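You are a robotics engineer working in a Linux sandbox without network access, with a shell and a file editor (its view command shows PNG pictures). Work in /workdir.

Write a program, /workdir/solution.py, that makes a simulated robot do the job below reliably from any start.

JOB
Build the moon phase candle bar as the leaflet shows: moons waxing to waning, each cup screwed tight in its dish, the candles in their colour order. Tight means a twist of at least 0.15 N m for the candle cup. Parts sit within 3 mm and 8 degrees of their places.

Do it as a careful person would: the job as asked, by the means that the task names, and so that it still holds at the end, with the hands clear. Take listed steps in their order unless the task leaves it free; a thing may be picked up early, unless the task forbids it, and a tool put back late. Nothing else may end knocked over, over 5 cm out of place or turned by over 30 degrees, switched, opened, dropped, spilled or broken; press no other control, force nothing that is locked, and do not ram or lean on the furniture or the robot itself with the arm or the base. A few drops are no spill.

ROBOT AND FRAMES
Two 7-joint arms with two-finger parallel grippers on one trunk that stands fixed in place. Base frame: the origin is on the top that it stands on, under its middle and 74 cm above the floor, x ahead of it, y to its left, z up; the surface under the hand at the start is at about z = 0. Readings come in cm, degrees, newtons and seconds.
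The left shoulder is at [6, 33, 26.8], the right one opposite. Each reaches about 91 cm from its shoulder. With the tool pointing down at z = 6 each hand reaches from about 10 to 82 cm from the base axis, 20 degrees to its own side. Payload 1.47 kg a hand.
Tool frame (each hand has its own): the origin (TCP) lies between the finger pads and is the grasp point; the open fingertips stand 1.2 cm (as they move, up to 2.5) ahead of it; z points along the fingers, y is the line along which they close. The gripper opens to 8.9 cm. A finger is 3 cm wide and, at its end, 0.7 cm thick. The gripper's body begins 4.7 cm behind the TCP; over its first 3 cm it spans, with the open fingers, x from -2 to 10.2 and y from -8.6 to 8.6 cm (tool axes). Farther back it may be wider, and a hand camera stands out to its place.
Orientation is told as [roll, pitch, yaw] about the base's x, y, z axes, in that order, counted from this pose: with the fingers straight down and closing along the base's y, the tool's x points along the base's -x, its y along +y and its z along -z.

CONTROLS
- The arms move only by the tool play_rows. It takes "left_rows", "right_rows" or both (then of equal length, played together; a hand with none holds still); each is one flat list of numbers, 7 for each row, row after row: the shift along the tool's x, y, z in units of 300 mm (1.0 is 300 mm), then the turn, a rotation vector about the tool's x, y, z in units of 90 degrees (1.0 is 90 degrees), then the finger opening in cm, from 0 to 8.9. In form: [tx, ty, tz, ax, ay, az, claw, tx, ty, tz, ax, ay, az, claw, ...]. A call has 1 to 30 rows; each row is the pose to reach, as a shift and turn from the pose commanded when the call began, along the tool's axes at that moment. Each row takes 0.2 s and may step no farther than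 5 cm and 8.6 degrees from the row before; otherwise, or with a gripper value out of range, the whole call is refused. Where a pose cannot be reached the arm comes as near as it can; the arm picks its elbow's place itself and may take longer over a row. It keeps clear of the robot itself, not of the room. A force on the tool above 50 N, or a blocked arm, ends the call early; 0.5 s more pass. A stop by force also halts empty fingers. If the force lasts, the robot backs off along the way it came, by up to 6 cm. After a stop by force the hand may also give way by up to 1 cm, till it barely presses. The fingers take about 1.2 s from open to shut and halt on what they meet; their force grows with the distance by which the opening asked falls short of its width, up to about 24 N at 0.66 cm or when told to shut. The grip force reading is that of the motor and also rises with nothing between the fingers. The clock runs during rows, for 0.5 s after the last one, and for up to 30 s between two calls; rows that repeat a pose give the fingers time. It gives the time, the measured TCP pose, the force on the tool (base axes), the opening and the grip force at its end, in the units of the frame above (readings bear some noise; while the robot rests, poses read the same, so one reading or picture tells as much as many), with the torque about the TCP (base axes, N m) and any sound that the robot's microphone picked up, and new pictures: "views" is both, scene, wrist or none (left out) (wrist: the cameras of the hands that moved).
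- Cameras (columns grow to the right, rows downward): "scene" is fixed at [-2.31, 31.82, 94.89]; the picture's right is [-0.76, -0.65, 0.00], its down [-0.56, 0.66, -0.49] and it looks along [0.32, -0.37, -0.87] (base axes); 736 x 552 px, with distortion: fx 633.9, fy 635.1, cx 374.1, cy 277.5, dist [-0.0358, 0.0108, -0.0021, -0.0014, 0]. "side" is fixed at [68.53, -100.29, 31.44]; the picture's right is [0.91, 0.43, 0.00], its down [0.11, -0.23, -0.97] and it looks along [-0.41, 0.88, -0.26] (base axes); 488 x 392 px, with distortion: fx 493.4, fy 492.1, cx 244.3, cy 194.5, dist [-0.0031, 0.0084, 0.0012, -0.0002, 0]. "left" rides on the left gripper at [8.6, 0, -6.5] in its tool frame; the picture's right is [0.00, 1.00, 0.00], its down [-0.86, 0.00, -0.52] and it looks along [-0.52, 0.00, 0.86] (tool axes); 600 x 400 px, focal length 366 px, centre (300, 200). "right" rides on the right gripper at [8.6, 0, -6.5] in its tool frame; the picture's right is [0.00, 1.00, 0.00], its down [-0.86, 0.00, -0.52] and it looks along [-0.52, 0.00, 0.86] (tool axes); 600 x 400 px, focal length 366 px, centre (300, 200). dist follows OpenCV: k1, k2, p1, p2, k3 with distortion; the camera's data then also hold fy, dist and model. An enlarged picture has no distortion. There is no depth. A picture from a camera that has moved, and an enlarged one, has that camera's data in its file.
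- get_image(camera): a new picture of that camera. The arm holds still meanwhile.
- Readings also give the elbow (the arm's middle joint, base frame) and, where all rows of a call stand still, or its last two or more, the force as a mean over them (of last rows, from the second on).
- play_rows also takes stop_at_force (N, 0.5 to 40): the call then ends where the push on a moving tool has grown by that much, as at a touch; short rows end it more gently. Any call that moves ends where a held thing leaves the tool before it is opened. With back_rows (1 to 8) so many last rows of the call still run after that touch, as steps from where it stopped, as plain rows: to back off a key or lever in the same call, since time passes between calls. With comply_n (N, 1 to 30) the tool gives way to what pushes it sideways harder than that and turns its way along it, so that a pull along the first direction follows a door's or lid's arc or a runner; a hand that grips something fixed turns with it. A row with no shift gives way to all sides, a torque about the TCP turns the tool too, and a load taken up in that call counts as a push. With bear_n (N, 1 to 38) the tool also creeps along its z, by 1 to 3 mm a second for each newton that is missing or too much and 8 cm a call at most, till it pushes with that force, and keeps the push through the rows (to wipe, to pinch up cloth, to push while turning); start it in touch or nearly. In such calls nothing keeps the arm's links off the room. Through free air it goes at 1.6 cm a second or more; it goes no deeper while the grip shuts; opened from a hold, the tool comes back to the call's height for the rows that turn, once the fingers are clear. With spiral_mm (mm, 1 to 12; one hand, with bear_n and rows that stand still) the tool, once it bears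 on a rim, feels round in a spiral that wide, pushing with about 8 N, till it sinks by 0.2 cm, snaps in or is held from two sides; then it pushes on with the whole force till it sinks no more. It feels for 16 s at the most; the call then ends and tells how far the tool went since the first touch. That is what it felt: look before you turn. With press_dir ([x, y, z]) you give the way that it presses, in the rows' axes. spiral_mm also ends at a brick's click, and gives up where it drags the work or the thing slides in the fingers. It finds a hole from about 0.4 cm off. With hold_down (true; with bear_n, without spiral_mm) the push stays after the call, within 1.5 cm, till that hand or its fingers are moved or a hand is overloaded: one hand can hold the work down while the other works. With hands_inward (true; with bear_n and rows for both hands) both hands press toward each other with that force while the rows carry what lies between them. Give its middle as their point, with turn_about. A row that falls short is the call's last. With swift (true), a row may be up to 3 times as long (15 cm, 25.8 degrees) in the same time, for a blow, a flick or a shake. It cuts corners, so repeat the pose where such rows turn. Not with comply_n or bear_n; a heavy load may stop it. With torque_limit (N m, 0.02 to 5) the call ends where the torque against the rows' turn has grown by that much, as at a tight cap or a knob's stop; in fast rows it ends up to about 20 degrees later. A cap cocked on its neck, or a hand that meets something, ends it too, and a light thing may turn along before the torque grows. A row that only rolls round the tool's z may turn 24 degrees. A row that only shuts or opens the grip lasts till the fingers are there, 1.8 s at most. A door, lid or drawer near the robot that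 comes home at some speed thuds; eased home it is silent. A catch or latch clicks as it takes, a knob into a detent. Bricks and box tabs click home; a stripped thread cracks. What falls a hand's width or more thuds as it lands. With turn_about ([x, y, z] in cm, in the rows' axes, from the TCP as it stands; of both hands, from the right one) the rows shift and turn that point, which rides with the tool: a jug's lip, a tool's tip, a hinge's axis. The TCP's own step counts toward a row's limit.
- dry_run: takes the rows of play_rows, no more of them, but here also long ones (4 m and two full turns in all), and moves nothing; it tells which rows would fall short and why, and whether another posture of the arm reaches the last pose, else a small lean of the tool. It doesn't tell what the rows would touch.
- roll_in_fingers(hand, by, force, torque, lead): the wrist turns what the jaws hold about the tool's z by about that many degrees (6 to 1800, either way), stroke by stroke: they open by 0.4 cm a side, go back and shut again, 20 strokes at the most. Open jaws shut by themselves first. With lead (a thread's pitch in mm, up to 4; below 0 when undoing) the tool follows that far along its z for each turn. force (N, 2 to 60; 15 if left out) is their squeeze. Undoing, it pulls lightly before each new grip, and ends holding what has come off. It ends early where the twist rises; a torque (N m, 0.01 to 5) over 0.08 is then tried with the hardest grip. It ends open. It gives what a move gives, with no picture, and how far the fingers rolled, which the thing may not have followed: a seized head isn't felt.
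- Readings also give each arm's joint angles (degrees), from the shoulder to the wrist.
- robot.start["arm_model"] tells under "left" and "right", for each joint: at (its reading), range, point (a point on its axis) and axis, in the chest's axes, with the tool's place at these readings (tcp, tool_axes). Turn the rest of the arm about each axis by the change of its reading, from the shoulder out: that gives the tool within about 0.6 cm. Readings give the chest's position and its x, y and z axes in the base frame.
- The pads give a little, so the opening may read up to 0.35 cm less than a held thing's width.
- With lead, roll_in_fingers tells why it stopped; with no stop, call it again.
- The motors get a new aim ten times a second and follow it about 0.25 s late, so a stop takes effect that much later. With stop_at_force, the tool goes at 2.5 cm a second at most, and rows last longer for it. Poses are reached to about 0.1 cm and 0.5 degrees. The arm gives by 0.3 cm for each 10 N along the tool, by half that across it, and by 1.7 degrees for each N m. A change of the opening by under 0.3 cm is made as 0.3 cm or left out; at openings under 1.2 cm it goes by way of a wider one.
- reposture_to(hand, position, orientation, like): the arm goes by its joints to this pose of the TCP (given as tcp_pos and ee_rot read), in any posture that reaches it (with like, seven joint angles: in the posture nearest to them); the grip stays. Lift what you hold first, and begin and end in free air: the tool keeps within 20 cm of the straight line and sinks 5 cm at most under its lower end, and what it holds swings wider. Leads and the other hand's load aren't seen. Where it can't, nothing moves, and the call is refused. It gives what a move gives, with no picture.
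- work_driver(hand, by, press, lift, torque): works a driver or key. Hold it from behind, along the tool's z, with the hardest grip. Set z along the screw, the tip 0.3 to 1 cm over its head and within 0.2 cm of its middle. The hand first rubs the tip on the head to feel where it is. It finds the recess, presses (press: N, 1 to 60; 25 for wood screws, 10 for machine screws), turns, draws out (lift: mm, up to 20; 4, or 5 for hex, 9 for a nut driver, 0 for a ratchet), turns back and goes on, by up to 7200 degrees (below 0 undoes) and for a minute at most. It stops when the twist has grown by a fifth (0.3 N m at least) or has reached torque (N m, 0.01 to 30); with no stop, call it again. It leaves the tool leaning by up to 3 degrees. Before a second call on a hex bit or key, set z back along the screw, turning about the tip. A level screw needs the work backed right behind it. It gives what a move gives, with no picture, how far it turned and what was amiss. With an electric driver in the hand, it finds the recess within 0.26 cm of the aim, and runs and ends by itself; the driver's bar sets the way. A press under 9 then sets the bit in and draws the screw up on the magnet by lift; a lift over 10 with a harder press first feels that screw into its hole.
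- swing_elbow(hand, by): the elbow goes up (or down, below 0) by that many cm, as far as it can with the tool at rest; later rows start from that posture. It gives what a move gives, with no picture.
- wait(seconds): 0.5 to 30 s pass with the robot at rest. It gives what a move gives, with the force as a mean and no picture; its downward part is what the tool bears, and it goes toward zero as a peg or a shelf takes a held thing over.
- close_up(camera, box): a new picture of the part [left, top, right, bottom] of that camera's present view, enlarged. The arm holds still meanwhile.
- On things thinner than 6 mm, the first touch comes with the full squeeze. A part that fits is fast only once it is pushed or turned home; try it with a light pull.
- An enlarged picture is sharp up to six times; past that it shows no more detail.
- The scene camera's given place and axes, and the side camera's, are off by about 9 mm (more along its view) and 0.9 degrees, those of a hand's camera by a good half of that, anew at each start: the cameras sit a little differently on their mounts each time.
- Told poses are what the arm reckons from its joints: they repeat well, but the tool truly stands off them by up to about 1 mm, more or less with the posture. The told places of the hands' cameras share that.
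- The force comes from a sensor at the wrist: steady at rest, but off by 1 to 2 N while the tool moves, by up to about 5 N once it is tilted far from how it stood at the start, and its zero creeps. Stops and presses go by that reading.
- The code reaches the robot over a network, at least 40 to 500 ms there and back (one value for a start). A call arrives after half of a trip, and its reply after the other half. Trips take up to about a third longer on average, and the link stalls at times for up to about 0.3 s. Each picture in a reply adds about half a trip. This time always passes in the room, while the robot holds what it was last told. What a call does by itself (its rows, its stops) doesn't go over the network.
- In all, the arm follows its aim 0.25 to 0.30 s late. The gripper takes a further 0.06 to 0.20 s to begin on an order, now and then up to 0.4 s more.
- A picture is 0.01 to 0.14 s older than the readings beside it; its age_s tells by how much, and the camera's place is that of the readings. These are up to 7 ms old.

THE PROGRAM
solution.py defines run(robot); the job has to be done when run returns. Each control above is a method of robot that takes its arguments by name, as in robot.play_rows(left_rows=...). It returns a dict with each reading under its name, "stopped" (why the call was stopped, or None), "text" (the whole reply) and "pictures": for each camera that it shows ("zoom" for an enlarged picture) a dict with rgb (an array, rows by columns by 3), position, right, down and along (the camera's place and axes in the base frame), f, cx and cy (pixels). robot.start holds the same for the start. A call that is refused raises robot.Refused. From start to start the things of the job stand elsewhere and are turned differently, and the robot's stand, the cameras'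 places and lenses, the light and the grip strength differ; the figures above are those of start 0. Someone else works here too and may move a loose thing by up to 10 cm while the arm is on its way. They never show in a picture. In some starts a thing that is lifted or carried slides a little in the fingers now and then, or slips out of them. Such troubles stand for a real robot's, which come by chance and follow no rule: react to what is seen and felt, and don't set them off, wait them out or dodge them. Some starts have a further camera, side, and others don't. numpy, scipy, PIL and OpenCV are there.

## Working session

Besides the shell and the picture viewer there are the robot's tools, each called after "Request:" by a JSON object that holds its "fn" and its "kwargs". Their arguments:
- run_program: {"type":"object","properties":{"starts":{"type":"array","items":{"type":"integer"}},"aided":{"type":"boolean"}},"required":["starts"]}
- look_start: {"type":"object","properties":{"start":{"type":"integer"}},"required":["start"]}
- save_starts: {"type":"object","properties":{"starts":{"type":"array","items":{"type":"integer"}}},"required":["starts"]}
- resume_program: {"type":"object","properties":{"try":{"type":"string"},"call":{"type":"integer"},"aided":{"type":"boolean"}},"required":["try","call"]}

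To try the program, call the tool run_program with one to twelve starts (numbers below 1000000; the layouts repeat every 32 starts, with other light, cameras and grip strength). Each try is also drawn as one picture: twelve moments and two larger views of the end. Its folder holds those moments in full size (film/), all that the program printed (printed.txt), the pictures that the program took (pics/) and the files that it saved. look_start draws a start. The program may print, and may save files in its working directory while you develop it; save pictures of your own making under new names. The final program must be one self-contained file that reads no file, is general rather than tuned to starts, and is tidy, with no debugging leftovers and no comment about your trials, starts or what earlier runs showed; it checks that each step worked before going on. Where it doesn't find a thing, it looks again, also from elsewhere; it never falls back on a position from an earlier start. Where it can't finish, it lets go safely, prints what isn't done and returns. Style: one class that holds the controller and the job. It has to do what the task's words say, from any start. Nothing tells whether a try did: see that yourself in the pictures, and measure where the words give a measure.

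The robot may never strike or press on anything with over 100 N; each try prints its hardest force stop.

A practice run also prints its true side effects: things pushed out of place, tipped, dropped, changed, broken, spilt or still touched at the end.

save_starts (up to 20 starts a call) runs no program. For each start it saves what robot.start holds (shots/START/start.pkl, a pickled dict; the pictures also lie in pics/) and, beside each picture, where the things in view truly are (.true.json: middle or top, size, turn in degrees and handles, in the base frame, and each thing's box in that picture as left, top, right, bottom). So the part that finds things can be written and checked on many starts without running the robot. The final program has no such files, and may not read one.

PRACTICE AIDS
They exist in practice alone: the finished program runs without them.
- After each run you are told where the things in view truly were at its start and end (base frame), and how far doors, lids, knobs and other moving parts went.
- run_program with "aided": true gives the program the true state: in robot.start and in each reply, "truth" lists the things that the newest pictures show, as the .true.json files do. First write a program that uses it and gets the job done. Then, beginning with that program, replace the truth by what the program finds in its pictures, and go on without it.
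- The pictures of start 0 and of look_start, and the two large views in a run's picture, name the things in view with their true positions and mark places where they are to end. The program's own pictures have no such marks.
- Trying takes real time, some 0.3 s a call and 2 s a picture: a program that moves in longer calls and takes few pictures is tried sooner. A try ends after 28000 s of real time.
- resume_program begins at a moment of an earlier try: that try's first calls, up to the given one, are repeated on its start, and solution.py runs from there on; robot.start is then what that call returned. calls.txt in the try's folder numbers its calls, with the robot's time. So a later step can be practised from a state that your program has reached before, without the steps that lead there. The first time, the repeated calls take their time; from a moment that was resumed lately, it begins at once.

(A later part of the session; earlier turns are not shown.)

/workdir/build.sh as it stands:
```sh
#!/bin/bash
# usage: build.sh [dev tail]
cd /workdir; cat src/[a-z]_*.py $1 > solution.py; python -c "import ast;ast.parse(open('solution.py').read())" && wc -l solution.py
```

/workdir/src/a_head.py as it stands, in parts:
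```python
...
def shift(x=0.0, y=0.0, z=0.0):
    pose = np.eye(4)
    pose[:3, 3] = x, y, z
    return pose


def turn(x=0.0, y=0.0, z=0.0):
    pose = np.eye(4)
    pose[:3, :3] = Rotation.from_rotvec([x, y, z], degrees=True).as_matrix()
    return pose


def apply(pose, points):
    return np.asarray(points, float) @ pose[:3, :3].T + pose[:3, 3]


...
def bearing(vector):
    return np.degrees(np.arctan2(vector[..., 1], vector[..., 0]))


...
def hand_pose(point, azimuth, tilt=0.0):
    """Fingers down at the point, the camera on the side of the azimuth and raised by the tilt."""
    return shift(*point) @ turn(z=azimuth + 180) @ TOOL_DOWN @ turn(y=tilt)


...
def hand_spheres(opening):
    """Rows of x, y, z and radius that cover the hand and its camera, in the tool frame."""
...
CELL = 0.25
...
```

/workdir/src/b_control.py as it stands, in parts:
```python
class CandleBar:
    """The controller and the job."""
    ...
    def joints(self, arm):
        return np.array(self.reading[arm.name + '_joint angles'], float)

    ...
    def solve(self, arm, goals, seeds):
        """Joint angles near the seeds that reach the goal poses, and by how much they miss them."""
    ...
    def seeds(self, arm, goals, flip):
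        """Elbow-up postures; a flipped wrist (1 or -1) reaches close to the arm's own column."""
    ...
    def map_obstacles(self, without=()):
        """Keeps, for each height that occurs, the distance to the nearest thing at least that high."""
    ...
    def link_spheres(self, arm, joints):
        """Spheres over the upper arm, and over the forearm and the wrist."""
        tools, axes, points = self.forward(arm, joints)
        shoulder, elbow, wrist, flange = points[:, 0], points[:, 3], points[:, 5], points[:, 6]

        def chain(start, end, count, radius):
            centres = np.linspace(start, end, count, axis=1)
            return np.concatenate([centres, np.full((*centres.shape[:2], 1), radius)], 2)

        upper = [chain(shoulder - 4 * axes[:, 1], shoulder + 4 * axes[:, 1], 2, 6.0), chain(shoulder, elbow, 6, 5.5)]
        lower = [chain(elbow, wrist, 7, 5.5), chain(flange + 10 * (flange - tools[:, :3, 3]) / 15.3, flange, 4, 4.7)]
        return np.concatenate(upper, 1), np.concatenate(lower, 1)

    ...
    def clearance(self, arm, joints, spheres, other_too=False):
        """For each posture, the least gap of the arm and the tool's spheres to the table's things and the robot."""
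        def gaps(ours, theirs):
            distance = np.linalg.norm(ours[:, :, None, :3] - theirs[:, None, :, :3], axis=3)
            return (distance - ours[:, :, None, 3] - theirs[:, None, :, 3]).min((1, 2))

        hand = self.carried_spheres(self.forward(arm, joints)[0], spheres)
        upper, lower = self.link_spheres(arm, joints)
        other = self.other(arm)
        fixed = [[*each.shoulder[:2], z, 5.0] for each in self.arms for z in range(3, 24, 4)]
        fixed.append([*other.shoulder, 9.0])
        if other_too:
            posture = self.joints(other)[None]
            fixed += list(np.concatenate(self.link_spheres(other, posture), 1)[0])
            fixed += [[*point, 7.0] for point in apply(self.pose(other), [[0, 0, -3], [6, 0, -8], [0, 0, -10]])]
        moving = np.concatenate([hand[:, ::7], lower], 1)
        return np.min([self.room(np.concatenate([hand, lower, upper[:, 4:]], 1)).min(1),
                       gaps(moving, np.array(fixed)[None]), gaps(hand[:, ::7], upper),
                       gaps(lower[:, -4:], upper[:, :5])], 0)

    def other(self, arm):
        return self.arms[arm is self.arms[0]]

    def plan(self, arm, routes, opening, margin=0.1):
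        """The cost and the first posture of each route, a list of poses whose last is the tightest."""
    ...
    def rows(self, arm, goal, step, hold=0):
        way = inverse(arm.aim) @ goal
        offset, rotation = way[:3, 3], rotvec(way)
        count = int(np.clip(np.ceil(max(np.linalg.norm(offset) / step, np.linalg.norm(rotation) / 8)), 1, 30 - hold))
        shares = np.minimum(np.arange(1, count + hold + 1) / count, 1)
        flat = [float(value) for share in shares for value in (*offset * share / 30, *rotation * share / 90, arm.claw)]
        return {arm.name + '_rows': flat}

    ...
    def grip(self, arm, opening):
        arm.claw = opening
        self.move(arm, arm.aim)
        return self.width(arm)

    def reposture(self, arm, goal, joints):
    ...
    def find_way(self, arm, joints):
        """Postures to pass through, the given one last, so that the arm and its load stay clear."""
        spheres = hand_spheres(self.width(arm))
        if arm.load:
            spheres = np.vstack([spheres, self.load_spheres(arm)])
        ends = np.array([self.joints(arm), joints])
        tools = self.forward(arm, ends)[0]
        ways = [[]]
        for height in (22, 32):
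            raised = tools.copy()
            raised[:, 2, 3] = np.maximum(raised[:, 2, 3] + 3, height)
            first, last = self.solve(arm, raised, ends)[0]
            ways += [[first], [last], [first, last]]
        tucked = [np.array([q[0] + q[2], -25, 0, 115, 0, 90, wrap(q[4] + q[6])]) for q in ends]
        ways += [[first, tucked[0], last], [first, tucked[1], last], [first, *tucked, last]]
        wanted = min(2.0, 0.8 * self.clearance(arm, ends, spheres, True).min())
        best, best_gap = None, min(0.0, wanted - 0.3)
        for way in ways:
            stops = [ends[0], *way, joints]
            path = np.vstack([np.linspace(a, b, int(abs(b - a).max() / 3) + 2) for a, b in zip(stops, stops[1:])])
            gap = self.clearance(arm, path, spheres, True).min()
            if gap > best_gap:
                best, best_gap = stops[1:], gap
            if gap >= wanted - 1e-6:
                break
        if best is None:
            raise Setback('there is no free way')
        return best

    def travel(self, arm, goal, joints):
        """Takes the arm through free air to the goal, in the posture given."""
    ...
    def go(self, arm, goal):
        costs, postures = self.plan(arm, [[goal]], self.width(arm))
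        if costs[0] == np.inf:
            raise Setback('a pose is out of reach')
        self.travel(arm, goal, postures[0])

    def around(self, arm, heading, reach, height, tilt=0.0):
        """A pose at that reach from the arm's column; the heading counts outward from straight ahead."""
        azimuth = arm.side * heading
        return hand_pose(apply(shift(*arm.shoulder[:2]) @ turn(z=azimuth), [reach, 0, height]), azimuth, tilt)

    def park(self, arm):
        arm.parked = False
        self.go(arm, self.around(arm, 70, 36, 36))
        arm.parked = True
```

Request:
{"fn": "run_program", "kwargs": {"starts": [0,1,2,3,4,11,13,16], "aided": true}}

```text
start 0: the program ran to its end; ended at 76 s after 51 calls; force stops 0; side effects: none; picture: runs/015_start0/film.png
truly, at the start (base frame, cm): candle bar middle [26.5, -11.5, 1.7], turned -88.0 degrees; crescent moon middle [39.4, 4.6, 4.1], turned -85.0 degrees; half moon middle [38.5, -46.5, 4.1], turned 90.0 degrees; gibbous moon middle [38.5, 15.8, 4.1], turned -85.0 degrees; full moon middle [38.9, 10.7, 4.1], turned -85.0 degrees; gibbous moon middle [38.5, -40.6, 4.1], turned -90.0 degrees; half moon middle [39.8, 0.1, 4.1], turned 95.0 degrees; crescent moon middle [38.5, -33.6, 4.1], turned -90.0 degrees; drip dish middle [38.8, 28.7, 0.6], turned -113.0 degrees; drip dish middle [11.7, -20.6, 0.6], turned -16.0 degrees; drip dish middle [46.4, -43.7, 0.6], turned 52.0 degrees; drip dish middle [32.5, -60.0, 0.6], turned 168.0 degrees; chime candle middle [39.8, -18.8, 5.6], turned -92.0 degrees; chime candle middle [40.0, -13.6, 5.6], turned -92.0 degrees; chime candle middle [39.5, -24.0, 5.6], turned -92.0 degrees; chime candle middle [40.2, -8.4, 5.6], turned -92.0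 degrees
truly, at the end (base frame, cm): candle bar middle [26.5, -11.5, 1.7], turned -88.0 degrees; crescent moon middle [39.4, 4.6, 4.1], turned -85.0 degrees; half moon middle [38.5, -46.5, 4.1], turned 90.0 degrees; gibbous moon middle [38.5, 15.8, 4.1], turned -85.0 degrees; full moon middle [38.9, 10.7, 4.1], turned -85.0 degrees; gibbous moon middle [38.5, -40.6, 4.1], turned -90.0 degrees; half moon middle [39.8, 0.1, 4.1], turned 95.0 degrees; crescent moon middle [38.5, -33.6, 4.1], turned -90.0 degrees; drip dish middle [38.8, 28.7, 0.6], turned -113.0 degrees; drip dish middle [11.7, -20.6, 0.6], turned -16.0 degrees; drip dish middle [46.4, -43.7, 0.6], turned 52.0 degrees; drip dish middle [32.5, -60.0, 0.6], turned 168.0 degrees; chime candle middle [39.8, -18.8, 5.6], turned -92.0 degrees; chime candle middle [40.0, -13.6, 5.6], turned -92.0 degrees; chime candle middle [39.5, -24.0, 5.6], turned -92.0 degrees; chime candle middle [40.2, -8.4, 5.6], turned -92.0 degrees

start 1: the program ran to its end; ended at 79 s after 52 calls; force stops 0; side effects: none; picture: runs/015_start1/film.png
truly, at the start (base frame, cm): candle bar middle [27.2, 15.2, 1.7], turned -88.0 degrees; crescent moon middle [39.3, 37.8, 4.1], turned -87.0 degrees; half moon middle [38.9, -17.9, 4.1], turned 83.0 degrees; gibbous moon middle [38.7, 49.0, 4.1], turned -87.0 degrees; full moon middle [38.9, 43.9, 4.1], turned -87.0 degrees; gibbous moon middle [39.7, -12.1, 4.1], turned -97.0 degrees; half moon middle [39.5, 33.3, 4.1], turned 93.0 degrees; crescent moon middle [40.5, -5.1, 4.1], turned -97.0 degrees; drip dish middle [21.6, 65.0, 0.6], turned 67.0 degrees; drip dish middle [28.7, 45.8, 0.6], turned -13.0 degrees; drip dish middle [9.7, 5.0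, 0.6], turned -126.0 degrees; drip dish middle [38.8, -29.9, 0.6], turned 42.0 degrees; chime candle middle [43.9, 12.4, 5.6], turned -79.0 degrees; chime candle middle [42.9, 17.5, 5.6], turned -79.0 degrees; chime candle middle [45.0, 7.3, 5.6], turned -79.0 degrees; chime candle middle [41.9, 22.6, 5.6], turned -79.0 degrees
truly, at the end (base frame, cm): candle bar middle [27.2, 15.2, 1.7], turned -88.0 degrees; crescent moon middle [39.3, 37.8, 4.1], turned -87.0 degrees; half moon middle [38.9, -17.9, 4.1], turned 83.0 degrees; gibbous moon middle [38.7, 49.0, 4.1], turned -87.0 degrees; full moon middle [38.9, 43.9, 4.1], turned -87.0 degrees; gibbous moon middle [39.7, -12.1, 4.1], turned -97.0 degrees; half moon middle [39.5, 33.3, 4.1], turned 93.0 degrees; crescent moon middle [40.5, -5.1, 4.1], turned -97.0 degrees; drip dish middle [21.6, 65.0, 0.6], turned 67.0 degrees; drip dish middle [28.7, 45.8, 0.6], turned -13.0 degrees; drip dish middle [9.7, 5.0, 0.6], turned -126.0 degrees; drip dish middle [38.8, -29.9, 0.6], turned 42.0 degrees; chime candle middle [43.9, 12.4, 5.6], turned -79.0 degrees; chime candle middle [42.9, 17.5, 5.6], turned -79.0 degrees; chime candle middle [45.0, 7.3, 5.6], turned -79.0 degrees; chime candle middle [41.9, 22.6, 5.6], turned -79.0 degrees

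start 2: the program ran to its end; ended at 89 s after 55 calls; force stops 0; side effects: none; picture: runs/015_start2/film.png
truly, at the start (base frame, cm): candle bar middle [15.0, -4.6, 1.7], turned 99.0 degrees; crescent moon middle [40.0, 14.4, 4.1], turned -95.0 degrees; half moon middle [28.9, -32.4, 4.1], turned 93.0 degrees; gibbous moon middle [41.0, 25.5, 4.1], turned -95.0 degrees; full moon middle [40.5, 20.5, 4.1], turned -95.0 degrees; gibbous moon middle [28.6, -26.6, 4.1], turned -87.0 degrees; half moon middle [39.7, 9.9, 4.1], turned 85.0 degrees; crescent moon middle [28.2, -19.6, 4.1], turned -87.0 degrees; drip dish middle [43.2, 37.9, 0.6], turned 178.0 degrees; drip dish middle [29.8, -7.7, 0.6], turned -20.0 degrees; drip dish middle [24.4, -50.0, 0.6], turned 46.0 degrees; drip dish middle [20.3, -35.7, 0.6], turned 169.0 degrees; chime candle middle [40.0, -9.4, 5.6], turned -101.0 degrees; chime candle middle [40.9, -4.3, 5.6], turned -101.0 degrees; chime candle middle [39.0, -14.5, 5.6], turned -101.0 degrees; chime candle middle [41.9, 0.8, 5.6], turned -101.0 degrees
truly, at the end (base frame, cm): candle bar middle [15.0, -4.6, 1.7], turned 99.0 degrees; crescent moon middle [40.0, 14.4, 4.1], turned -95.0 degrees; half moon middle [28.9, -32.4, 4.1], turned 93.0 degrees; gibbous moon middle [41.0, 25.5, 4.1], turned -95.0 degrees; full moon middle [40.5, 20.5, 4.1], turned -95.0 degrees; gibbous moon middle [28.6, -26.6, 4.1], turned -87.0 degrees; half moon middle [39.7, 9.9, 4.1], turned 85.0 degrees; crescent moon middle [28.2, -19.6, 4.1], turned -87.0 degrees; drip dish middle [43.2, 37.9, 0.6], turned 178.0 degrees; drip dish middle [29.8, -7.7, 0.6], turned -20.0 degrees; drip dish middle [24.4, -50.0, 0.6], turned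 46.0 degrees; drip dish middle [20.3, -35.7, 0.6], turned 169.0 degrees; chime candle middle [40.0, -9.4, 5.6], turned -101.0 degrees; chime candle middle [40.9, -4.3, 5.6], turned -101.0 degrees; chime candle middle [39.0, -14.5, 5.6], turned -101.0 degrees; chime candle middle [41.9, 0.8, 5.6], turned -101.0 degrees
3 the arm cannot get there

start 3: the program ran to its end; ended at 78 s after 55 calls; force stops 0; side effects: none; picture: runs/015_start3/film.png
truly, at the start (base frame, cm): candle bar middle [15.1, -4.9, 1.7], turned 89.0 degrees; crescent moon middle [28.6, 12.5, 4.1], turned -94.0 degrees; half moon middle [28.5, -41.5, 4.1], turned 90.0 degrees; gibbous moon middle [29.3, 23.7, 4.1], turned -94.0 degrees; full moon middle [29.0, 18.6, 4.1], turned -94.0 degrees; gibbous moon middle [28.5, -35.6, 4.1], turned -90.0 degrees; half moon middle [28.3, 8.0, 4.1], turned 86.0 degrees; crescent moon middle [28.5, -28.6, 4.1], turned -90.0 degrees; drip dish middle [1.5, 12.3, 0.6], turned 121.0 degrees; drip dish middle [10.1, 23.1, 0.6], turned 10.0 degrees; drip dish middle [18.4, -35.9, 0.6], turned 79.0 degrees; drip dish middle [35.8, -50.7, 0.6], turned -79.0 degrees; chime candle middle [28.8, -14.3, 5.6], turned -92.0 degrees; chime candle middle [29.0, -9.1, 5.6], turned -92.0 degrees; chime candle middle [28.7, -19.5, 5.6], turned -92.0 degrees; chime candle middle [29.2, -3.9, 5.6], turned -92.0 degrees
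truly, at the end (base frame, cm): candle bar middle [15.1, -4.9, 1.7], turned 89.0 degrees; crescent moon middle [28.6, 12.5, 4.1], turned -94.0 degrees; half moon middle [28.5, -41.5, 4.1], turned 90.0 degrees; gibbous moon middle [29.3, 23.7, 4.1], turned -94.0 degrees; full moon middle [29.0, 18.6, 4.1], turned -94.0 degrees; gibbous moon middle [28.5, -35.6, 4.1], turned -90.0 degrees; half moon middle [28.3, 8.0, 4.1], turned 86.0 degrees; crescent moon middle [28.5, -28.6, 4.1], turned -90.0 degrees; drip dish middle [1.5, 12.3, 0.6], turned 121.0 degrees; drip dish middle [10.1, 23.1, 0.6], turned 10.0 degrees; drip dish middle [18.4, -35.9, 0.6], turned 79.0 degrees; drip dish middle [35.8, -50.7, 0.6], turned -79.0 degrees; chime candle middle [28.8, -14.3, 5.6], turned -92.0 degrees; chime candle middle [29.0, -9.1, 5.6], turned -92.0 degrees; chime candle middle [28.7, -19.5, 5.6], turned -92.0 degrees; chime candle middle [29.2, -3.9, 5.6], turned -92.0 degrees
3 the arm cannot get there

start 4: the program ran to its end; ended at 84 s after 53 calls; force stops 0; side effects: none; picture: runs/015_start4/film.png
truly, at the start (base frame, cm): candle bar middle [26.4, 25.4, 1.7], turned -89.0 degrees; crescent moon middle [36.8, 46.1, 4.1], turned -89.0 degrees; half moon middle [40.9, -8.6, 4.1], turned 95.0 degrees; gibbous moon middle [36.6, 57.3, 4.1], turned -89.0 degrees; full moon middle [36.7, 52.2, 4.1], turned -89.0 degrees; gibbous moon middle [40.4, -2.7, 4.1], turned -85.0 degrees; half moon middle [36.8, 41.6, 4.1], turned 91.0 degrees; crescent moon middle [39.8, 4.3, 4.1], turned -85.0 degrees; drip dish middle [47.0, 68.8, 0.6], turned -111.0 degrees; drip dish middle [11.7, 59.1, 0.6], turned 9.0 degrees; drip dish middle [13.2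, 16.9, 0.6], turned -35.0 degrees; drip dish middle [13.7, 2.1, 0.6], turned -179.0 degrees; chime candle middle [41.8, 23.3, 5.6], turned -88.0 degrees; chime candle middle [41.7, 28.5, 5.6], turned -88.0 degrees; chime candle middle [42.0, 18.1, 5.6], turned -88.0 degrees; chime candle middle [41.5, 33.7, 5.6], turned -88.0 degrees
truly, at the end (base frame, cm): candle bar middle [26.4, 25.4, 1.7], turned -89.0 degrees; crescent moon middle [36.8, 46.1, 4.1], turned -89.0 degrees; half moon middle [40.9, -8.6, 4.1], turned 95.0 degrees; gibbous moon middle [36.6, 57.3, 4.1], turned -89.0 degrees; full moon middle [36.7, 52.2, 4.1], turned -89.0 degrees; gibbous moon middle [40.4, -2.7, 4.1], turned -85.0 degrees; half moon middle [36.8, 41.6, 4.1], turned 91.0 degrees; crescent moon middle [39.8, 4.3, 4.1], turned -85.0 degrees; drip dish middle [47.0, 68.8, 0.6], turned -111.0 degrees; drip dish middle [11.7, 59.1, 0.6], turned 9.0 degrees; drip dish middle [13.2, 16.9, 0.6], turned -35.0 degrees; drip dish middle [13.7, 2.1, 0.6], turned -179.0 degrees; chime candle middle [41.8, 23.3, 5.6], turned -88.0 degrees; chime candle middle [41.7, 28.5, 5.6], turned -88.0 degrees; chime candle middle [42.0, 18.1, 5.6], turned -88.0 degrees; chime candle middle [41.5, 33.7, 5.6], turned -88.0 degrees
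4 the arm cannot get there

start 11: the program ran to its end; ended at 70 s after 52 calls; force stops 0; side effects: none; picture: runs/015_start11/film.png
truly, at the start (base frame, cm): candle bar middle [18.5, -0.2, 1.7], turned -71.0 degrees; crescent moon middle [38.4, 17.9, 4.1], turned -94.0 degrees; half moon middle [38.4, -38.1, 4.1], turned 94.0 degrees; gibbous moon middle [39.2, 29.1, 4.1], turned -94.0 degrees; full moon middle [38.8, 24.0, 4.1], turned -94.0 degrees; gibbous moon middle [38.0, -32.2, 4.1], turned -86.0 degrees; half moon middle [38.0, 13.4, 4.1], turned 86.0 degrees; crescent moon middle [37.5, -25.2, 4.1], turned -86.0 degrees; drip dish middle [20.4, 39.1, 0.6], turned 15.0 degrees; drip dish middle [51.0, 28.1, 0.6], turned -135.0 degrees; drip dish middle [22.6, -32.5, 0.6], turned -33.0 degrees; drip dish middle [22.1, -47.8, 0.6], turned -94.0 degrees; chime candle middle [36.2, -7.7, 5.6], turned -100.0 degrees; chime candle middle [37.1, -2.6, 5.6], turned -100.0 degrees; chime candle middle [35.3, -12.8, 5.6], turned -100.0 degrees; chime candle middle [38.0, 2.6, 5.6], turned -100.0 degrees
truly, at the end (base frame, cm): candle bar middle [18.5, -0.2, 1.7], turned -71.0 degrees; crescent moon middle [38.4, 17.9, 4.1], turned -94.0 degrees; half moon middle [38.4, -38.1, 4.1], turned 94.0 degrees; gibbous moon middle [39.2, 29.1, 4.1], turned -94.0 degrees; full moon middle [38.8, 24.0, 4.1], turned -94.0 degrees; gibbous moon middle [38.0, -32.2, 4.1], turned -86.0 degrees; half moon middle [38.0, 13.4, 4.1], turned 86.0 degrees; crescent moon middle [37.5, -25.2, 4.1], turned -86.0 degrees; drip dish middle [20.4, 39.1, 0.6], turned 15.0 degrees; drip dish middle [51.0, 28.1, 0.6], turned -135.0 degrees; drip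 dish middle [22.6, -32.5, 0.6], turned -33.0 degrees; drip dish middle [22.1, -47.8, 0.6], turned -94.0 degrees; chime candle middle [36.2, -7.7, 5.6], turned -100.0 degrees; chime candle middle [37.1, -2.6, 5.6], turned -100.0 degrees; chime candle middle [35.3, -12.8, 5.6], turned -100.0 degrees; chime candle middle [38.0, 2.6, 5.6], turned -100.0 degrees

start 13: the program ran to its end; ended at 69 s after 64 calls; force stops 0; side effects: none; picture: runs/015_start13/film.png
truly, at the start (base frame, cm): candle bar middle [23.3, -30.9, 1.7], turned -89.0 degrees; crescent moon middle [35.0, -9.2, 4.1], turned -92.0 degrees; half moon middle [34.0, -61.6, 4.1], turned 90.0 degrees; gibbous moon middle [35.4, 2.0, 4.1], turned -92.0 degrees; full moon middle [35.2, -3.1, 4.1], turned -92.0 degrees; gibbous moon middle [34.0, -55.7, 4.1], turned -90.0 degrees; half moon middle [34.9, -13.7, 4.1], turned 88.0 degrees; crescent moon middle [33.9, -48.7, 4.1], turned -90.0 degrees; drip dish middle [49.5, -7.0, 0.6], turned -159.0 degrees; drip dish middle [0.2, -19.6, 0.6], turned -144.0 degrees; drip dish middle [8.3, -70.5, 0.6], turned 134.0 degrees; drip dish middle [42.4, -61.4, 0.6], turned 110.0 degrees; chime candle middle [36.7, -32.2, 5.6], turned -96.0 degrees; chime candle middle [37.2, -27.1, 5.6], turned -96.0 degrees; chime candle middle [36.2, -37.4, 5.6], turned -96.0 degrees; chime candle middle [37.7, -21.9, 5.6], turned -96.0 degrees
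truly, at the end (base frame, cm): candle bar middle [23.3, -30.9, 1.7], turned -89.0 degrees; crescent moon middle [35.0, -9.2, 4.1], turned -92.0 degrees; half moon middle [34.0, -61.6, 4.1], turned 90.0 degrees; gibbous moon middle [35.4, 2.0, 4.1], turned -92.0 degrees; full moon middle [35.2, -3.1, 4.1], turned -92.0 degrees; gibbous moon middle [34.0, -55.7, 4.1], turned -90.0 degrees; half moon middle [34.9, -13.7, 4.1], turned 88.0 degrees; crescent moon middle [33.9, -48.7, 4.1], turned -90.0 degrees; drip dish middle [49.5, -7.0, 0.6], turned -159.0 degrees; drip dish middle [0.2, -19.6, 0.6], turned -144.0 degrees; drip dish middle [8.3, -70.5, 0.6], turned 134.0 degrees; drip dish middle [42.4, -61.4, 0.6], turned 110.0 degrees; chime candle middle [36.7, -32.2, 5.6], turned -96.0 degrees; chime candle middle [37.2, -27.1, 5.6], turned -96.0 degrees; chime candle middle [36.2, -37.4, 5.6], turned -96.0 degrees; chime candle middle [37.7, -21.9, 5.6], turned -96.0 degrees
0 the arm cannot get there
1 the arm cannot get there
2 the arm cannot get there
3 the arm cannot get there
4 the arm cannot get there
5 the arm cannot get there
6 the arm cannot get there
7 the arm cannot get there

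start 16: the program ran to its end; ended at 68 s after 53 calls; force stops 0; side effects: none; picture: runs/015_start16/film.png
truly, at the start (base frame, cm): candle bar middle [23.7, 13.4, 1.7], turned -91.0 degrees; crescent moon middle [40.5, 39.2, 4.1], turned -108.0 degrees; half moon middle [40.3, -13.9, 4.1], turned 88.0 degrees; gibbous moon middle [43.9, 49.9, 4.1], turned -108.0 degrees; full moon middle [42.4, 45.1, 4.1], turned -108.0 degrees; gibbous moon middle [40.4, -8.0, 4.1], turned -92.0 degrees; half moon middle [39.2, 34.9, 4.1], turned 72.0 degrees; crescent moon middle [40.7, -1.0, 4.1], turned -92.0 degrees; drip dish middle [39.9, 58.9, 0.6], turned 7.0 degrees; drip dish middle [2.4, 42.6, 0.6], turned 108.0 degrees; drip dish middle [21.9, -15.3, 0.6], turned 145.0 degrees; drip dish middle [4.4, -10.3, 0.6], turned 7.0 degrees; chime candle middle [38.2, 13.8, 5.6], turned -82.0 degrees; chime candle middle [37.4, 18.9, 5.6], turned -82.0 degrees; chime candle middle [38.9, 8.7, 5.6], turned -82.0 degrees; chime candle middle [36.7, 24.1, 5.6], turned -82.0 degrees
truly, at the end (base frame, cm): candle bar middle [23.7, 13.4, 1.7], turned -91.0 degrees; crescent moon middle [40.5, 39.2, 4.1], turned -108.0 degrees; half moon middle [40.3, -13.9, 4.1], turned 88.0 degrees; gibbous moon middle [43.9, 49.9, 4.1], turned -108.0 degrees; full moon middle [42.4, 45.1, 4.1], turned -108.0 degrees; gibbous moon middle [40.4, -8.0, 4.1], turned -92.0 degrees; half moon middle [39.2, 34.9, 4.1], turned 72.0 degrees; crescent moon middle [40.7, -1.0, 4.1], turned -92.0 degrees; drip dish middle [39.9, 58.9, 0.6], turned 7.0 degrees; drip dish middle [2.4, 42.6, 0.6], turned 108.0 degrees; drip dish middle [21.9, -15.3, 0.6], turned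 145.0 degrees; drip dish middle [4.4, -10.3, 0.6], turned 7.0 degrees; chime candle middle [38.2, 13.8, 5.6], turned -82.0 degrees; chime candle middle [37.4, 18.9, 5.6], turned -82.0 degrees; chime candle middle [38.9, 8.7, 5.6], turned -82.0 degrees; chime candle middle [36.7, 24.1, 5.6], turned -82.0 degrees
4 the arm cannot get there
```

```bash
cd /workdir; sed -n 34,50p runs/015_start13/calls.txt; cat > dev/t3.py <<'EOF'

    def solids(self, without): return []

import pickle, time
np.set_printoptions(precision=1, suppress=True, linewidth=200)
class Spy:
    def __init__(s, r): s.r = r
    def __getattr__(s, n):
        f = getattr(s.r, n)
        if n != 'reposture_to': return f
        def g(**k):
            try: r = f(**k); print('ok', np.round(k['like']), r['t'], r['text'][:0]); return r
            except s.r.Refused as e: print('REFUSED', np.round(k['position']), np.round(k['like']), e); raise
        return g
def run(robot):
    c = CandleBar(Spy(robot)); out = []
    c.clutter[:] = 12; c.clutter[int(72/CELL):] = 30; c.map_obstacles()
    bar = shift(23.3,-30.9) @ turn(z=-89)
    c.arms[0].parked = True
    for arm in c.arms[1:]:
        print(c.joints(arm))
        for k in range(2):
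            az = (k * 45 - 157) 
            spots = [apply(bar, [x, 0, (15, 28)[k % 2]]) for x in (-12, -6, 0, 6, 12)]
            routes = [[hand_pose(p, az + bearing(bar[:3, 3] - arm.shoulder))] for p in spots]
            cost, q = c.plan(arm, routes, 8.9); cost += .1 * abs(np.arange(5) - (1, 3, 3, 1)[k % 4]); i = cost.argmin()
            print(cost, q[i])
            try: c.travel(arm, routes[i][0], q[i])
            except Setback as e: print(k, e)
EOF
./build.sh dev/t3.py
```

```text
34 52.8 s reposture_to
35 52.9 s get_image
36 55.0 s reposture_to
37 55.0 s get_image
38 57.0 s reposture_to
39 57.1 s get_image
40 58.6 s reposture_to
41 58.6 s get_image
42 61.5 s reposture_to
43 61.5 s get_image
44 63.5 s reposture_to
45 63.5 s get_image
46 65.3 s reposture_to
47 65.4 s get_image
48 68.7 s reposture_to
405 solution.py
```

Request:
{"fn": "resume_program", "kwargs": {"try": "015_start13", "call": 36}}

```text
start 13: the program ran to its end; ended at 56 s after 2 calls; force stops 0; side effects: none; picture: runs/016_start13/film.png
truly, at the start (base frame, cm): candle bar middle [23.3, -30.9, 1.7], turned -89.0 degrees; crescent moon middle [35.0, -9.2, 4.1], turned -92.0 degrees; half moon middle [34.0, -61.6, 4.1], turned 90.0 degrees; gibbous moon middle [35.4, 2.0, 4.1], turned -92.0 degrees; full moon middle [35.2, -3.1, 4.1], turned -92.0 degrees; gibbous moon middle [34.0, -55.7, 4.1], turned -90.0 degrees; half moon middle [34.9, -13.7, 4.1], turned 88.0 degrees; crescent moon middle [33.9, -48.7, 4.1], turned -90.0 degrees; drip dish middle [49.5, -7.0, 0.6], turned -159.0 degrees; drip dish middle [0.2, -19.6, 0.6], turned -144.0 degrees; drip dish middle [8.3, -70.5, 0.6], turned 134.0 degrees; drip dish middle [42.4, -61.4, 0.6],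 turned 110.0 degrees; chime candle middle [36.7, -32.2, 5.6], turned -96.0 degrees; chime candle middle [37.2, -27.1, 5.6], turned -96.0 degrees; chime candle middle [36.2, -37.4, 5.6], turned -96.0 degrees; chime candle middle [37.7, -21.9, 5.6], turned -96.0 degrees
truly, at the end (base frame, cm): candle bar middle [23.3, -30.9, 1.7], turned -89.0 degrees; crescent moon middle [35.0, -9.2, 4.1], turned -92.0 degrees; half moon middle [34.0, -61.6, 4.1], turned 90.0 degrees; gibbous moon middle [35.4, 2.0, 4.1], turned -92.0 degrees; full moon middle [35.2, -3.1, 4.1], turned -92.0 degrees; gibbous moon middle [34.0, -55.7, 4.1], turned -90.0 degrees; half moon middle [34.9, -13.7, 4.1], turned 88.0 degrees; crescent moon middle [33.9, -48.7, 4.1], turned -90.0 degrees; drip dish middle [49.5, -7.0, 0.6], turned -159.0 degrees; drip dish middle [0.2, -19.6, 0.6], turned -144.0 degrees; drip dish middle [8.3, -70.5, 0.6], turned 134.0 degrees; drip dish middle [42.4, -61.4, 0.6], turned 110.0 degrees; chime candle middle [36.7, -32.2, 5.6], turned -96.0 degrees; chime candle middle [37.2, -27.1, 5.6], turned -96.0 degrees; chime candle middle [36.2, -37.4, 5.6], turned -96.0 degrees; chime candle middle [37.7, -21.9, 5.6], turned -96.0 degrees
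[-29.2 -57.4   0.  172.2  -0.2  65.1  30.8]
[1.4 1.2 1.8 1.8 0.5] [-29.4 -57.3   0.  172.2  -0.   65.2 120.6]
ok [-29. -57.   0. 172.  -0.  65. 121.] 55.0 
[0.8 0.5 0.2 0.  0.1] [-12.6 -63.7   0.  153.   -0.   90.7  92.4]
ok [-13. -64.   0. 153.  -0.  91.  92.] 56.4
```

```bash
cd /workdir; sed -n 1,22p runs/015_start13/calls.txt | tr '\n' ';'; sed -i 's/c.arms\[0\].parked = True/c.arms[1].parked = True/; s/c.arms\[1:\]/c.arms[:1]/' dev/t3.py; ./build.sh dev/t3.py
```

```text
1 3.0 s reposture_to;2 4.0 s reposture_to;3 7.7 s reposture_to;4 8.6 s reposture_to;5 8.7 s get_image;6 11.1 s reposture_to;7 11.2 s get_image;8 12.8 s reposture_to;9 12.9 s get_image;10 15.3 s reposture_to;11 15.5 s get_image;12 18.0 s reposture_to;13 19.6 s reposture_to;14 21.2 s reposture_to;15 22.4 s reposture_to;16 25.4 s reposture_to;17 27.4 s reposture_to;18 29.3 s reposture_to;19 30.8 s reposture_to;20 32.2 s reposture_to;21 33.5 s reposture_to;22 34.6 s reposture_to;405 solution.py
```

Request:
{"fn": "resume_program", "kwargs": {"try": "015_start13", "call": 10}}

```text
start 13: the program ran to its end; ended at 22 s after 8 calls; force stops 0; side effects: none; picture: runs/017_start13/film.png
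truly, at the start (base frame, cm): candle bar middle [23.3, -30.9, 1.7], turned -89.0 degrees; crescent moon middle [35.0, -9.2, 4.1], turned -92.0 degrees; half moon middle [34.0, -61.6, 4.1], turned 90.0 degrees; gibbous moon middle [35.4, 2.0, 4.1], turned -92.0 degrees; full moon middle [35.2, -3.1, 4.1], turned -92.0 degrees; gibbous moon middle [34.0, -55.7, 4.1], turned -90.0 degrees; half moon middle [34.9, -13.7, 4.1], turned 88.0 degrees; crescent moon middle [33.9, -48.7, 4.1], turned -90.0 degrees; drip dish middle [49.5, -7.0, 0.6], turned -159.0 degrees; drip dish middle [0.2, -19.6, 0.6], turned -144.0 degrees; drip dish middle [8.3, -70.5, 0.6], turned 134.0 degrees; drip dish middle [42.4, -61.4, 0.6], turned 110.0 degrees; chime candle middle [36.7, -32.2, 5.6], turned -96.0 degrees; chime candle middle [37.2, -27.1, 5.6], turned -96.0 degrees; chime candle middle [36.2, -37.4, 5.6], turned -96.0 degrees; chime candle middle [37.7, -21.9, 5.6], turned -96.0 degrees
truly, at the end (base frame, cm): candle bar middle [23.3, -30.9, 1.7], turned -89.0 degrees; crescent moon middle [35.0, -9.2, 4.1], turned -92.0 degrees; half moon middle [34.0, -61.6, 4.1], turned 90.0 degrees; gibbous moon middle [35.4, 2.0, 4.1], turned -92.0 degrees; full moon middle [35.2, -3.1, 4.1], turned -92.0 degrees; gibbous moon middle [34.0, -55.7, 4.1], turned -90.0 degrees; half moon middle [34.9, -13.7, 4.1], turned 88.0 degrees; crescent moon middle [33.9, -48.7, 4.1], turned -90.0 degrees; drip dish middle [49.5, -7.0, 0.6], turned -159.0 degrees; drip dish middle [0.2, -19.6, 0.6], turned -144.0 degrees; drip dish middle [8.3, -70.5, 0.6], turned 134.0 degrees; drip dish middle [42.4, -61.4, 0.6], turned 110.0 degrees; chime candle middle [36.7, -32.2, 5.6], turned -96.0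 degrees; chime candle middle [37.2, -27.1, 5.6], turned -96.0 degrees; chime candle middle [36.2, -37.4, 5.6], turned -96.0 degrees; chime candle middle [37.7, -21.9, 5.6], turned -96.0 degrees
[ 52.8 -20.2   1.7 111.4   0.8  71.1  -0.6]
[1.1 0.9 1.1 inf inf] [  73.5   29.8    0.    89.5    0.    60.8 -158.4]
REFUSED [ 23. -25.  15.] [  73.   30.    0.   89.    0.   61. -158.] it found no way there; nothing moved
ok [ 58.  -8.   1. 106.   1.  69. -40.] 17.9 
ok [ 63.   5.   1. 100.   0.  66. -79.] 19.5 
ok [  68.   17.    0.   95.    0.   63. -119.] 21.1 
REFUSED [ 23. -25.  15.] [  73.   30.    0.   89.    0.   61. -158.] it found no way there; nothing moved
0 the arm cannot get there
[0.4 0.3 1.2 inf inf] [  73.5   26.4    0.    73.2    0.    80.4 -113.4]
REFUSED [ 23. -25.  28.] [  73.   26.    0.   73.    0.   80. -113.] it found no way there; nothing moved
ok [  67.   20.    4.   89.   -1.   68. -117.] 22.2 
REFUSED [ 25. -23.  26.] [  69.   22.    2.   84.   -1.   72. -116.] it found no way there; nothing moved
1 the arm cannot get there
```

```bash
cd /workdir; cat > dev/t3.py <<'EOF'

    def solids(self, without): return []

import pickle, time
np.set_printoptions(precision=0, suppress=True, linewidth=200)
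def run(robot):
    c = CandleBar(robot); L, R = c.arms
    def tryit(arm, G, flip=0):
        q, miss = c.solve(arm, G[None], c.seeds(arm, G[None], flip))
        if miss[0] > .1: return 'x'
        gap = c.clearance(arm, q, hand_spheres(4), True)[0]
        return ('+' if c.reposture(arm, G, q[0]) else '-') + '%.0f' % gap
    c.grip(L, 4); c.grip(R, 4)
    for reach in (36, 52):
        c.go(R, c.around(R, 70, reach, 32)); R.parked = True
        for cam in (-90, 0):
            print('other', reach, cam, [(d, tryit(L, hand_pose(apply(shift(6,-33) @ turn(z=35), [d, 0, 15]), cam))) for d in (28, 25, 22, 19, 16)])
    for cam in (0, 90):
        print('mast', cam, [(x, tryit(L, hand_pose([x, 0, 15], cam))) for x in (20, 16, 13, 10, 8)])
    print('mast side', [(y, tryit(L, hand_pose([0, y, 15], 0), 1 if y > 9 else 0)) for y in (13, 11, 9)])
    c.go(L, c.around(L, 30, 45, 35))
    for flip in (1, -1):
        print('own flip', flip, [(r, tryit(L, hand_pose([6, 33 + r, 15], 90 + 60 * flip), flip)) for r in (18, 15, 13, 11)])
    c.go(L, c.around(L, 30, 45, 35))
    for cam, tilt in ((90, -30), (-90, 30), (-90, 50)):
        print('own tilt', cam, tilt, [(r, tryit(L, hand_pose([6, 33 + r, 5], cam + 16*(cam<0), tilt))) for r in (20, 16, 13, 11, 9)])
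        c.go(L, c.around(L, 60, 45, 35))
EOF
./build.sh dev/t3.py
```

```text
403 solution.py
```

Request:
{"fn": "run_program", "kwargs": {"starts": [0]}}

```text
start 0: the program crashed; ended at 65 s after 38 calls; force stops 0; side effects: none; picture: runs/018_start0/film.png
truly, at the start (base frame, cm): candle bar middle [26.5, -11.5, 1.7], turned -88.0 degrees; crescent moon middle [39.4, 4.6, 4.1], turned -85.0 degrees; half moon middle [38.5, -46.5, 4.1], turned 90.0 degrees; gibbous moon middle [38.5, 15.8, 4.1], turned -85.0 degrees; full moon middle [38.9, 10.7, 4.1], turned -85.0 degrees; gibbous moon middle [38.5, -40.6, 4.1], turned -90.0 degrees; half moon middle [39.8, 0.1, 4.1], turned 95.0 degrees; crescent moon middle [38.5, -33.6, 4.1], turned -90.0 degrees; drip dish middle [38.8, 28.7, 0.6], turned -113.0 degrees; drip dish middle [11.7, -20.6, 0.6], turned -16.0 degrees; drip dish middle [46.4, -43.7, 0.6], turned 52.0 degrees; drip dish middle [32.5, -60.0, 0.6], turned 168.0 degrees; chime candle middle [39.8, -18.8, 5.6], turned -92.0 degrees; chime candle middle [40.0, -13.6, 5.6], turned -92.0 degrees; chime candle middle [39.5, -24.0, 5.6], turned -92.0 degrees; chime candle middle [40.2, -8.4, 5.6], turned -92.0 degrees
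truly, at the end (base frame, cm): candle bar middle [26.5, -11.5, 1.7], turned -88.0 degrees; crescent moon middle [39.4, 4.6, 4.1], turned -85.0 degrees; half moon middle [38.5, -46.5, 4.1], turned 90.0 degrees; gibbous moon middle [38.5, 15.8, 4.1], turned -85.0 degrees; full moon middle [38.9, 10.7, 4.1], turned -85.0 degrees; gibbous moon middle [38.5, -40.6, 4.1], turned -90.0 degrees; half moon middle [39.8, 0.1, 4.1], turned 95.0 degrees; crescent moon middle [38.5, -33.6, 4.1], turned -90.0 degrees; drip dish middle [38.8, 28.7, 0.6], turned -113.0 degrees; drip dish middle [11.7, -20.6, 0.6], turned -16.0 degrees; drip dish middle [46.4, -43.7, 0.6], turned 52.0 degrees; drip dish middle [32.5, -60.0, 0.6], turned 168.0 degrees; chime candle middle [39.8, -18.8, 5.6], turned -92.0 degrees; chime candle middle [40.0, -13.6, 5.6], turned -92.0 degrees; chime candle middle [39.5, -24.0, 5.6], turned -92.0 degrees; chime candle middle [40.2, -8.4, 5.6], turned -92.0 degrees
other 36 -90 [(28, '+11'), (25, '+10'), (22, '+7'), (19, '+4'), (16, '-1')]
other 36 0 [(28, '+11'), (25, '+9'), (22, '+6'), (19, '+3'), (16, '-1')]
other 52 -90 [(28, '+11'), (25, '+10'), (22, '+7'), (19, '+4'), (16, '-1')]
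other 52 0 [(28, '+11'), (25, '+9'), (22, '+6'), (19, '+3'), (16, '-1')]
mast 0 [(20, '+11'), (16, '+8'), (13, '+6'), (10, '+3'), (8, '+1')]
mast 90 [(20, '+11'), (16, '+7'), (13, '+4'), (10, '+1'), (8, '+-1')]
mast side [(13, '+-1'), (11, '+-3'), (9, '+-1')]
Traceback (most recent call last):
  File "solution.py", line 397, in run
    c.go(L, c.around(L, 30, 45, 35))
    ~~~~^^^^^^^^^^^^^^^^^^^^^^^^^^^^
  File "solution.py", line 366, in go
    self.travel(arm, goal, postures[0])
    ~~~~~~~~~~~^^^^^^^^^^^^^^^^^^^^^^^^
  File "solution.py", line 352, in travel
    stops = self.find_way(arm, joints)
  File "solution.py", line 344, in find_way
    raise Setback('there is no free way')
<run_path>.Setback: there is no free way
```

```bash
cd /workdir; python - <<'EOF'
import re
s=open('src/b_control.py').read()
s=s.replace("""        wanted = min(2.0, 0.8 * self.clearance(arm, ends, spheres, True).min())
        best, best_gap = None, min(0.0, wanted - 0.3)""","""        wanted = min(2.0, self.clearance(arm, ends, spheres, True).min() - 0.2)
        best, best_gap = None, min(0.0, wanted - 0.3)""")
s=s.replace("fixed.append([*other.shoulder, 9.0])","fixed += [[*other.shoulder + [0, 0, z], 13.0] for z in (0, 10)]")
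s=s.replace("upper = [chain(shoulder - 4 * axes[:, 1], shoulder + 4 * axes[:, 1], 2, 6.0), chain(shoulder, elbow, 6, 5.5)]",
"upper = [chain(shoulder, shoulder - 6 * arm.side * axes[:, 1], 2, 5.5), chain(shoulder, elbow, 6, 5.5)]")
open('src/b_control.py','w').write(s)
s=open('dev/t3.py').read()
a=s.index("    for reach in (36, 52)"); b=s.index("    c.go(L, c.around(L, 30, 45, 35))")
s=s[:a]+"    c.park(R)\n"+s[b:]
s=s.replace("return ('+' if c.reposture(arm, G, q[0]) else '-') + '%.0f' % gap","""ok = c.reposture(arm, G, q[0]); t = ('ok ' if ok else 'NO ') + '%.1f' % gap
        if ok and flip: t += ' ' + robot.dry_run(**c.rows(arm, shift(z=-11) @ G, 3))['text'][:60]
        return t""")
open('dev/t3.py','w').write(s)
EOF
./build.sh dev/t3.py
```

```text
399 solution.py
```

Request:
{"fn": "run_program", "kwargs": {"starts": [0]}}

```text
start 0: the program ran to its end; ended at 60 s after 30 calls; force stops 0; side effects: none; picture: runs/019_start0/film.png
truly, at the start (base frame, cm): candle bar middle [26.5, -11.5, 1.7], turned -88.0 degrees; crescent moon middle [39.4, 4.6, 4.1], turned -85.0 degrees; half moon middle [38.5, -46.5, 4.1], turned 90.0 degrees; gibbous moon middle [38.5, 15.8, 4.1], turned -85.0 degrees; full moon middle [38.9, 10.7, 4.1], turned -85.0 degrees; gibbous moon middle [38.5, -40.6, 4.1], turned -90.0 degrees; half moon middle [39.8, 0.1, 4.1], turned 95.0 degrees; crescent moon middle [38.5, -33.6, 4.1], turned -90.0 degrees; drip dish middle [38.8, 28.7, 0.6], turned -113.0 degrees; drip dish middle [11.7, -20.6, 0.6], turned -16.0 degrees; drip dish middle [46.4, -43.7, 0.6], turned 52.0 degrees; drip dish middle [32.5, -60.0, 0.6], turned 168.0 degrees; chime candle middle [39.8, -18.8, 5.6], turned -92.0 degrees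; chime candle middle [40.0, -13.6, 5.6], turned -92.0 degrees; chime candle middle [39.5, -24.0, 5.6], turned -92.0 degrees; chime candle middle [40.2, -8.4, 5.6], turned -92.0 degrees
truly, at the end (base frame, cm): candle bar middle [26.5, -11.5, 1.7], turned -88.0 degrees; crescent moon middle [39.4, 4.6, 4.1], turned -85.0 degrees; half moon middle [38.5, -46.5, 4.1], turned 90.0 degrees; gibbous moon middle [38.5, 15.8, 4.1], turned -85.0 degrees; full moon middle [38.9, 10.7, 4.1], turned -85.0 degrees; gibbous moon middle [38.5, -40.6, 4.1], turned -90.0 degrees; half moon middle [39.8, 0.1, 4.1], turned 95.0 degrees; crescent moon middle [38.5, -33.6, 4.1], turned -90.0 degrees; drip dish middle [38.8, 28.7, 0.6], turned -113.0 degrees; drip dish middle [11.7, -20.6, 0.6], turned -16.0 degrees; drip dish middle [46.4, -43.7, 0.6], turned 52.0 degrees; drip dish middle [32.5, -60.0, 0.6], turned 168.0 degrees; chime candle middle [39.8, -18.8, 5.6], turned -92.0 degrees; chime candle middle [40.0, -13.6, 5.6], turned -92.0 degrees; chime candle middle [39.5, -24.0, 5.6], turned -92.0 degrees; chime candle middle [40.2, -8.4, 5.6], turned -92.0 degrees
own flip 1 [(18, 'ok 6.5 every row is in reach'), (15, 'ok 3.5 every row is in reach'), (13, 'ok 1.5 every row is in reach'), (11, 'NO -0.5')]
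own flip -1 [(18, 'NO 4.6'), (15, 'NO 2.0'), (13, 'NO 0.2'), (11, 'NO -1.5')]
own tilt 90 -30 [(20, 'ok 4.3'), (16, 'ok 4.3'), (13, 'ok 4.3'), (11, 'x'), (9, 'x')]
own tilt -90 30 [(20, 'ok 5.2'), (16, 'ok 5.1'), (13, 'ok 2.3'), (11, 'x'), (9, 'x')]
own tilt -90 50 [(20, 'ok 4.5'), (16, 'ok 4.5'), (13, 'ok 3.9'), (11, 'ok 2.5'), (9, 'NO 0.9')]
```

```bash
cd /workdir; cat > vm.py <<'EOF'
import sys,pickle,cv2,numpy as np
def mont(ims,cols,sc=1,out='tmp/m.png',rgb=True):
    ims=[np.dstack([i]*3) if i.ndim==2 else i for i in ims]
    ims=[cv2.resize(i,None,fx=sc,fy=sc,interpolation=cv2.INTER_AREA if sc<1 else cv2.INTER_CUBIC) if sc!=1 else i for i in ims]
    h=max(i.shape[0] for i in ims); w=max(i.shape[1] for i in ims); M=np.zeros((h*((len(ims)+cols-1)//cols),w*cols,3),np.uint8)
    for k,i in enumerate(ims): M[k//cols*h:k//cols*h+i.shape[0],k%cols*w:k%cols*w+i.shape[1]]=i
    cv2.imwrite(out,M[...,::-1] if rgb else M)
EOF
python -c "
from vm import *
V=pickle.load(open('runs/015_start3/views.pkl','rb'))
mont([v['rgb'] for v in V if v['tag']=='s']+[v['rgb'] for v in V if v['tag']=='c'][::2],4,.8)"
```

```text
(no output)
```

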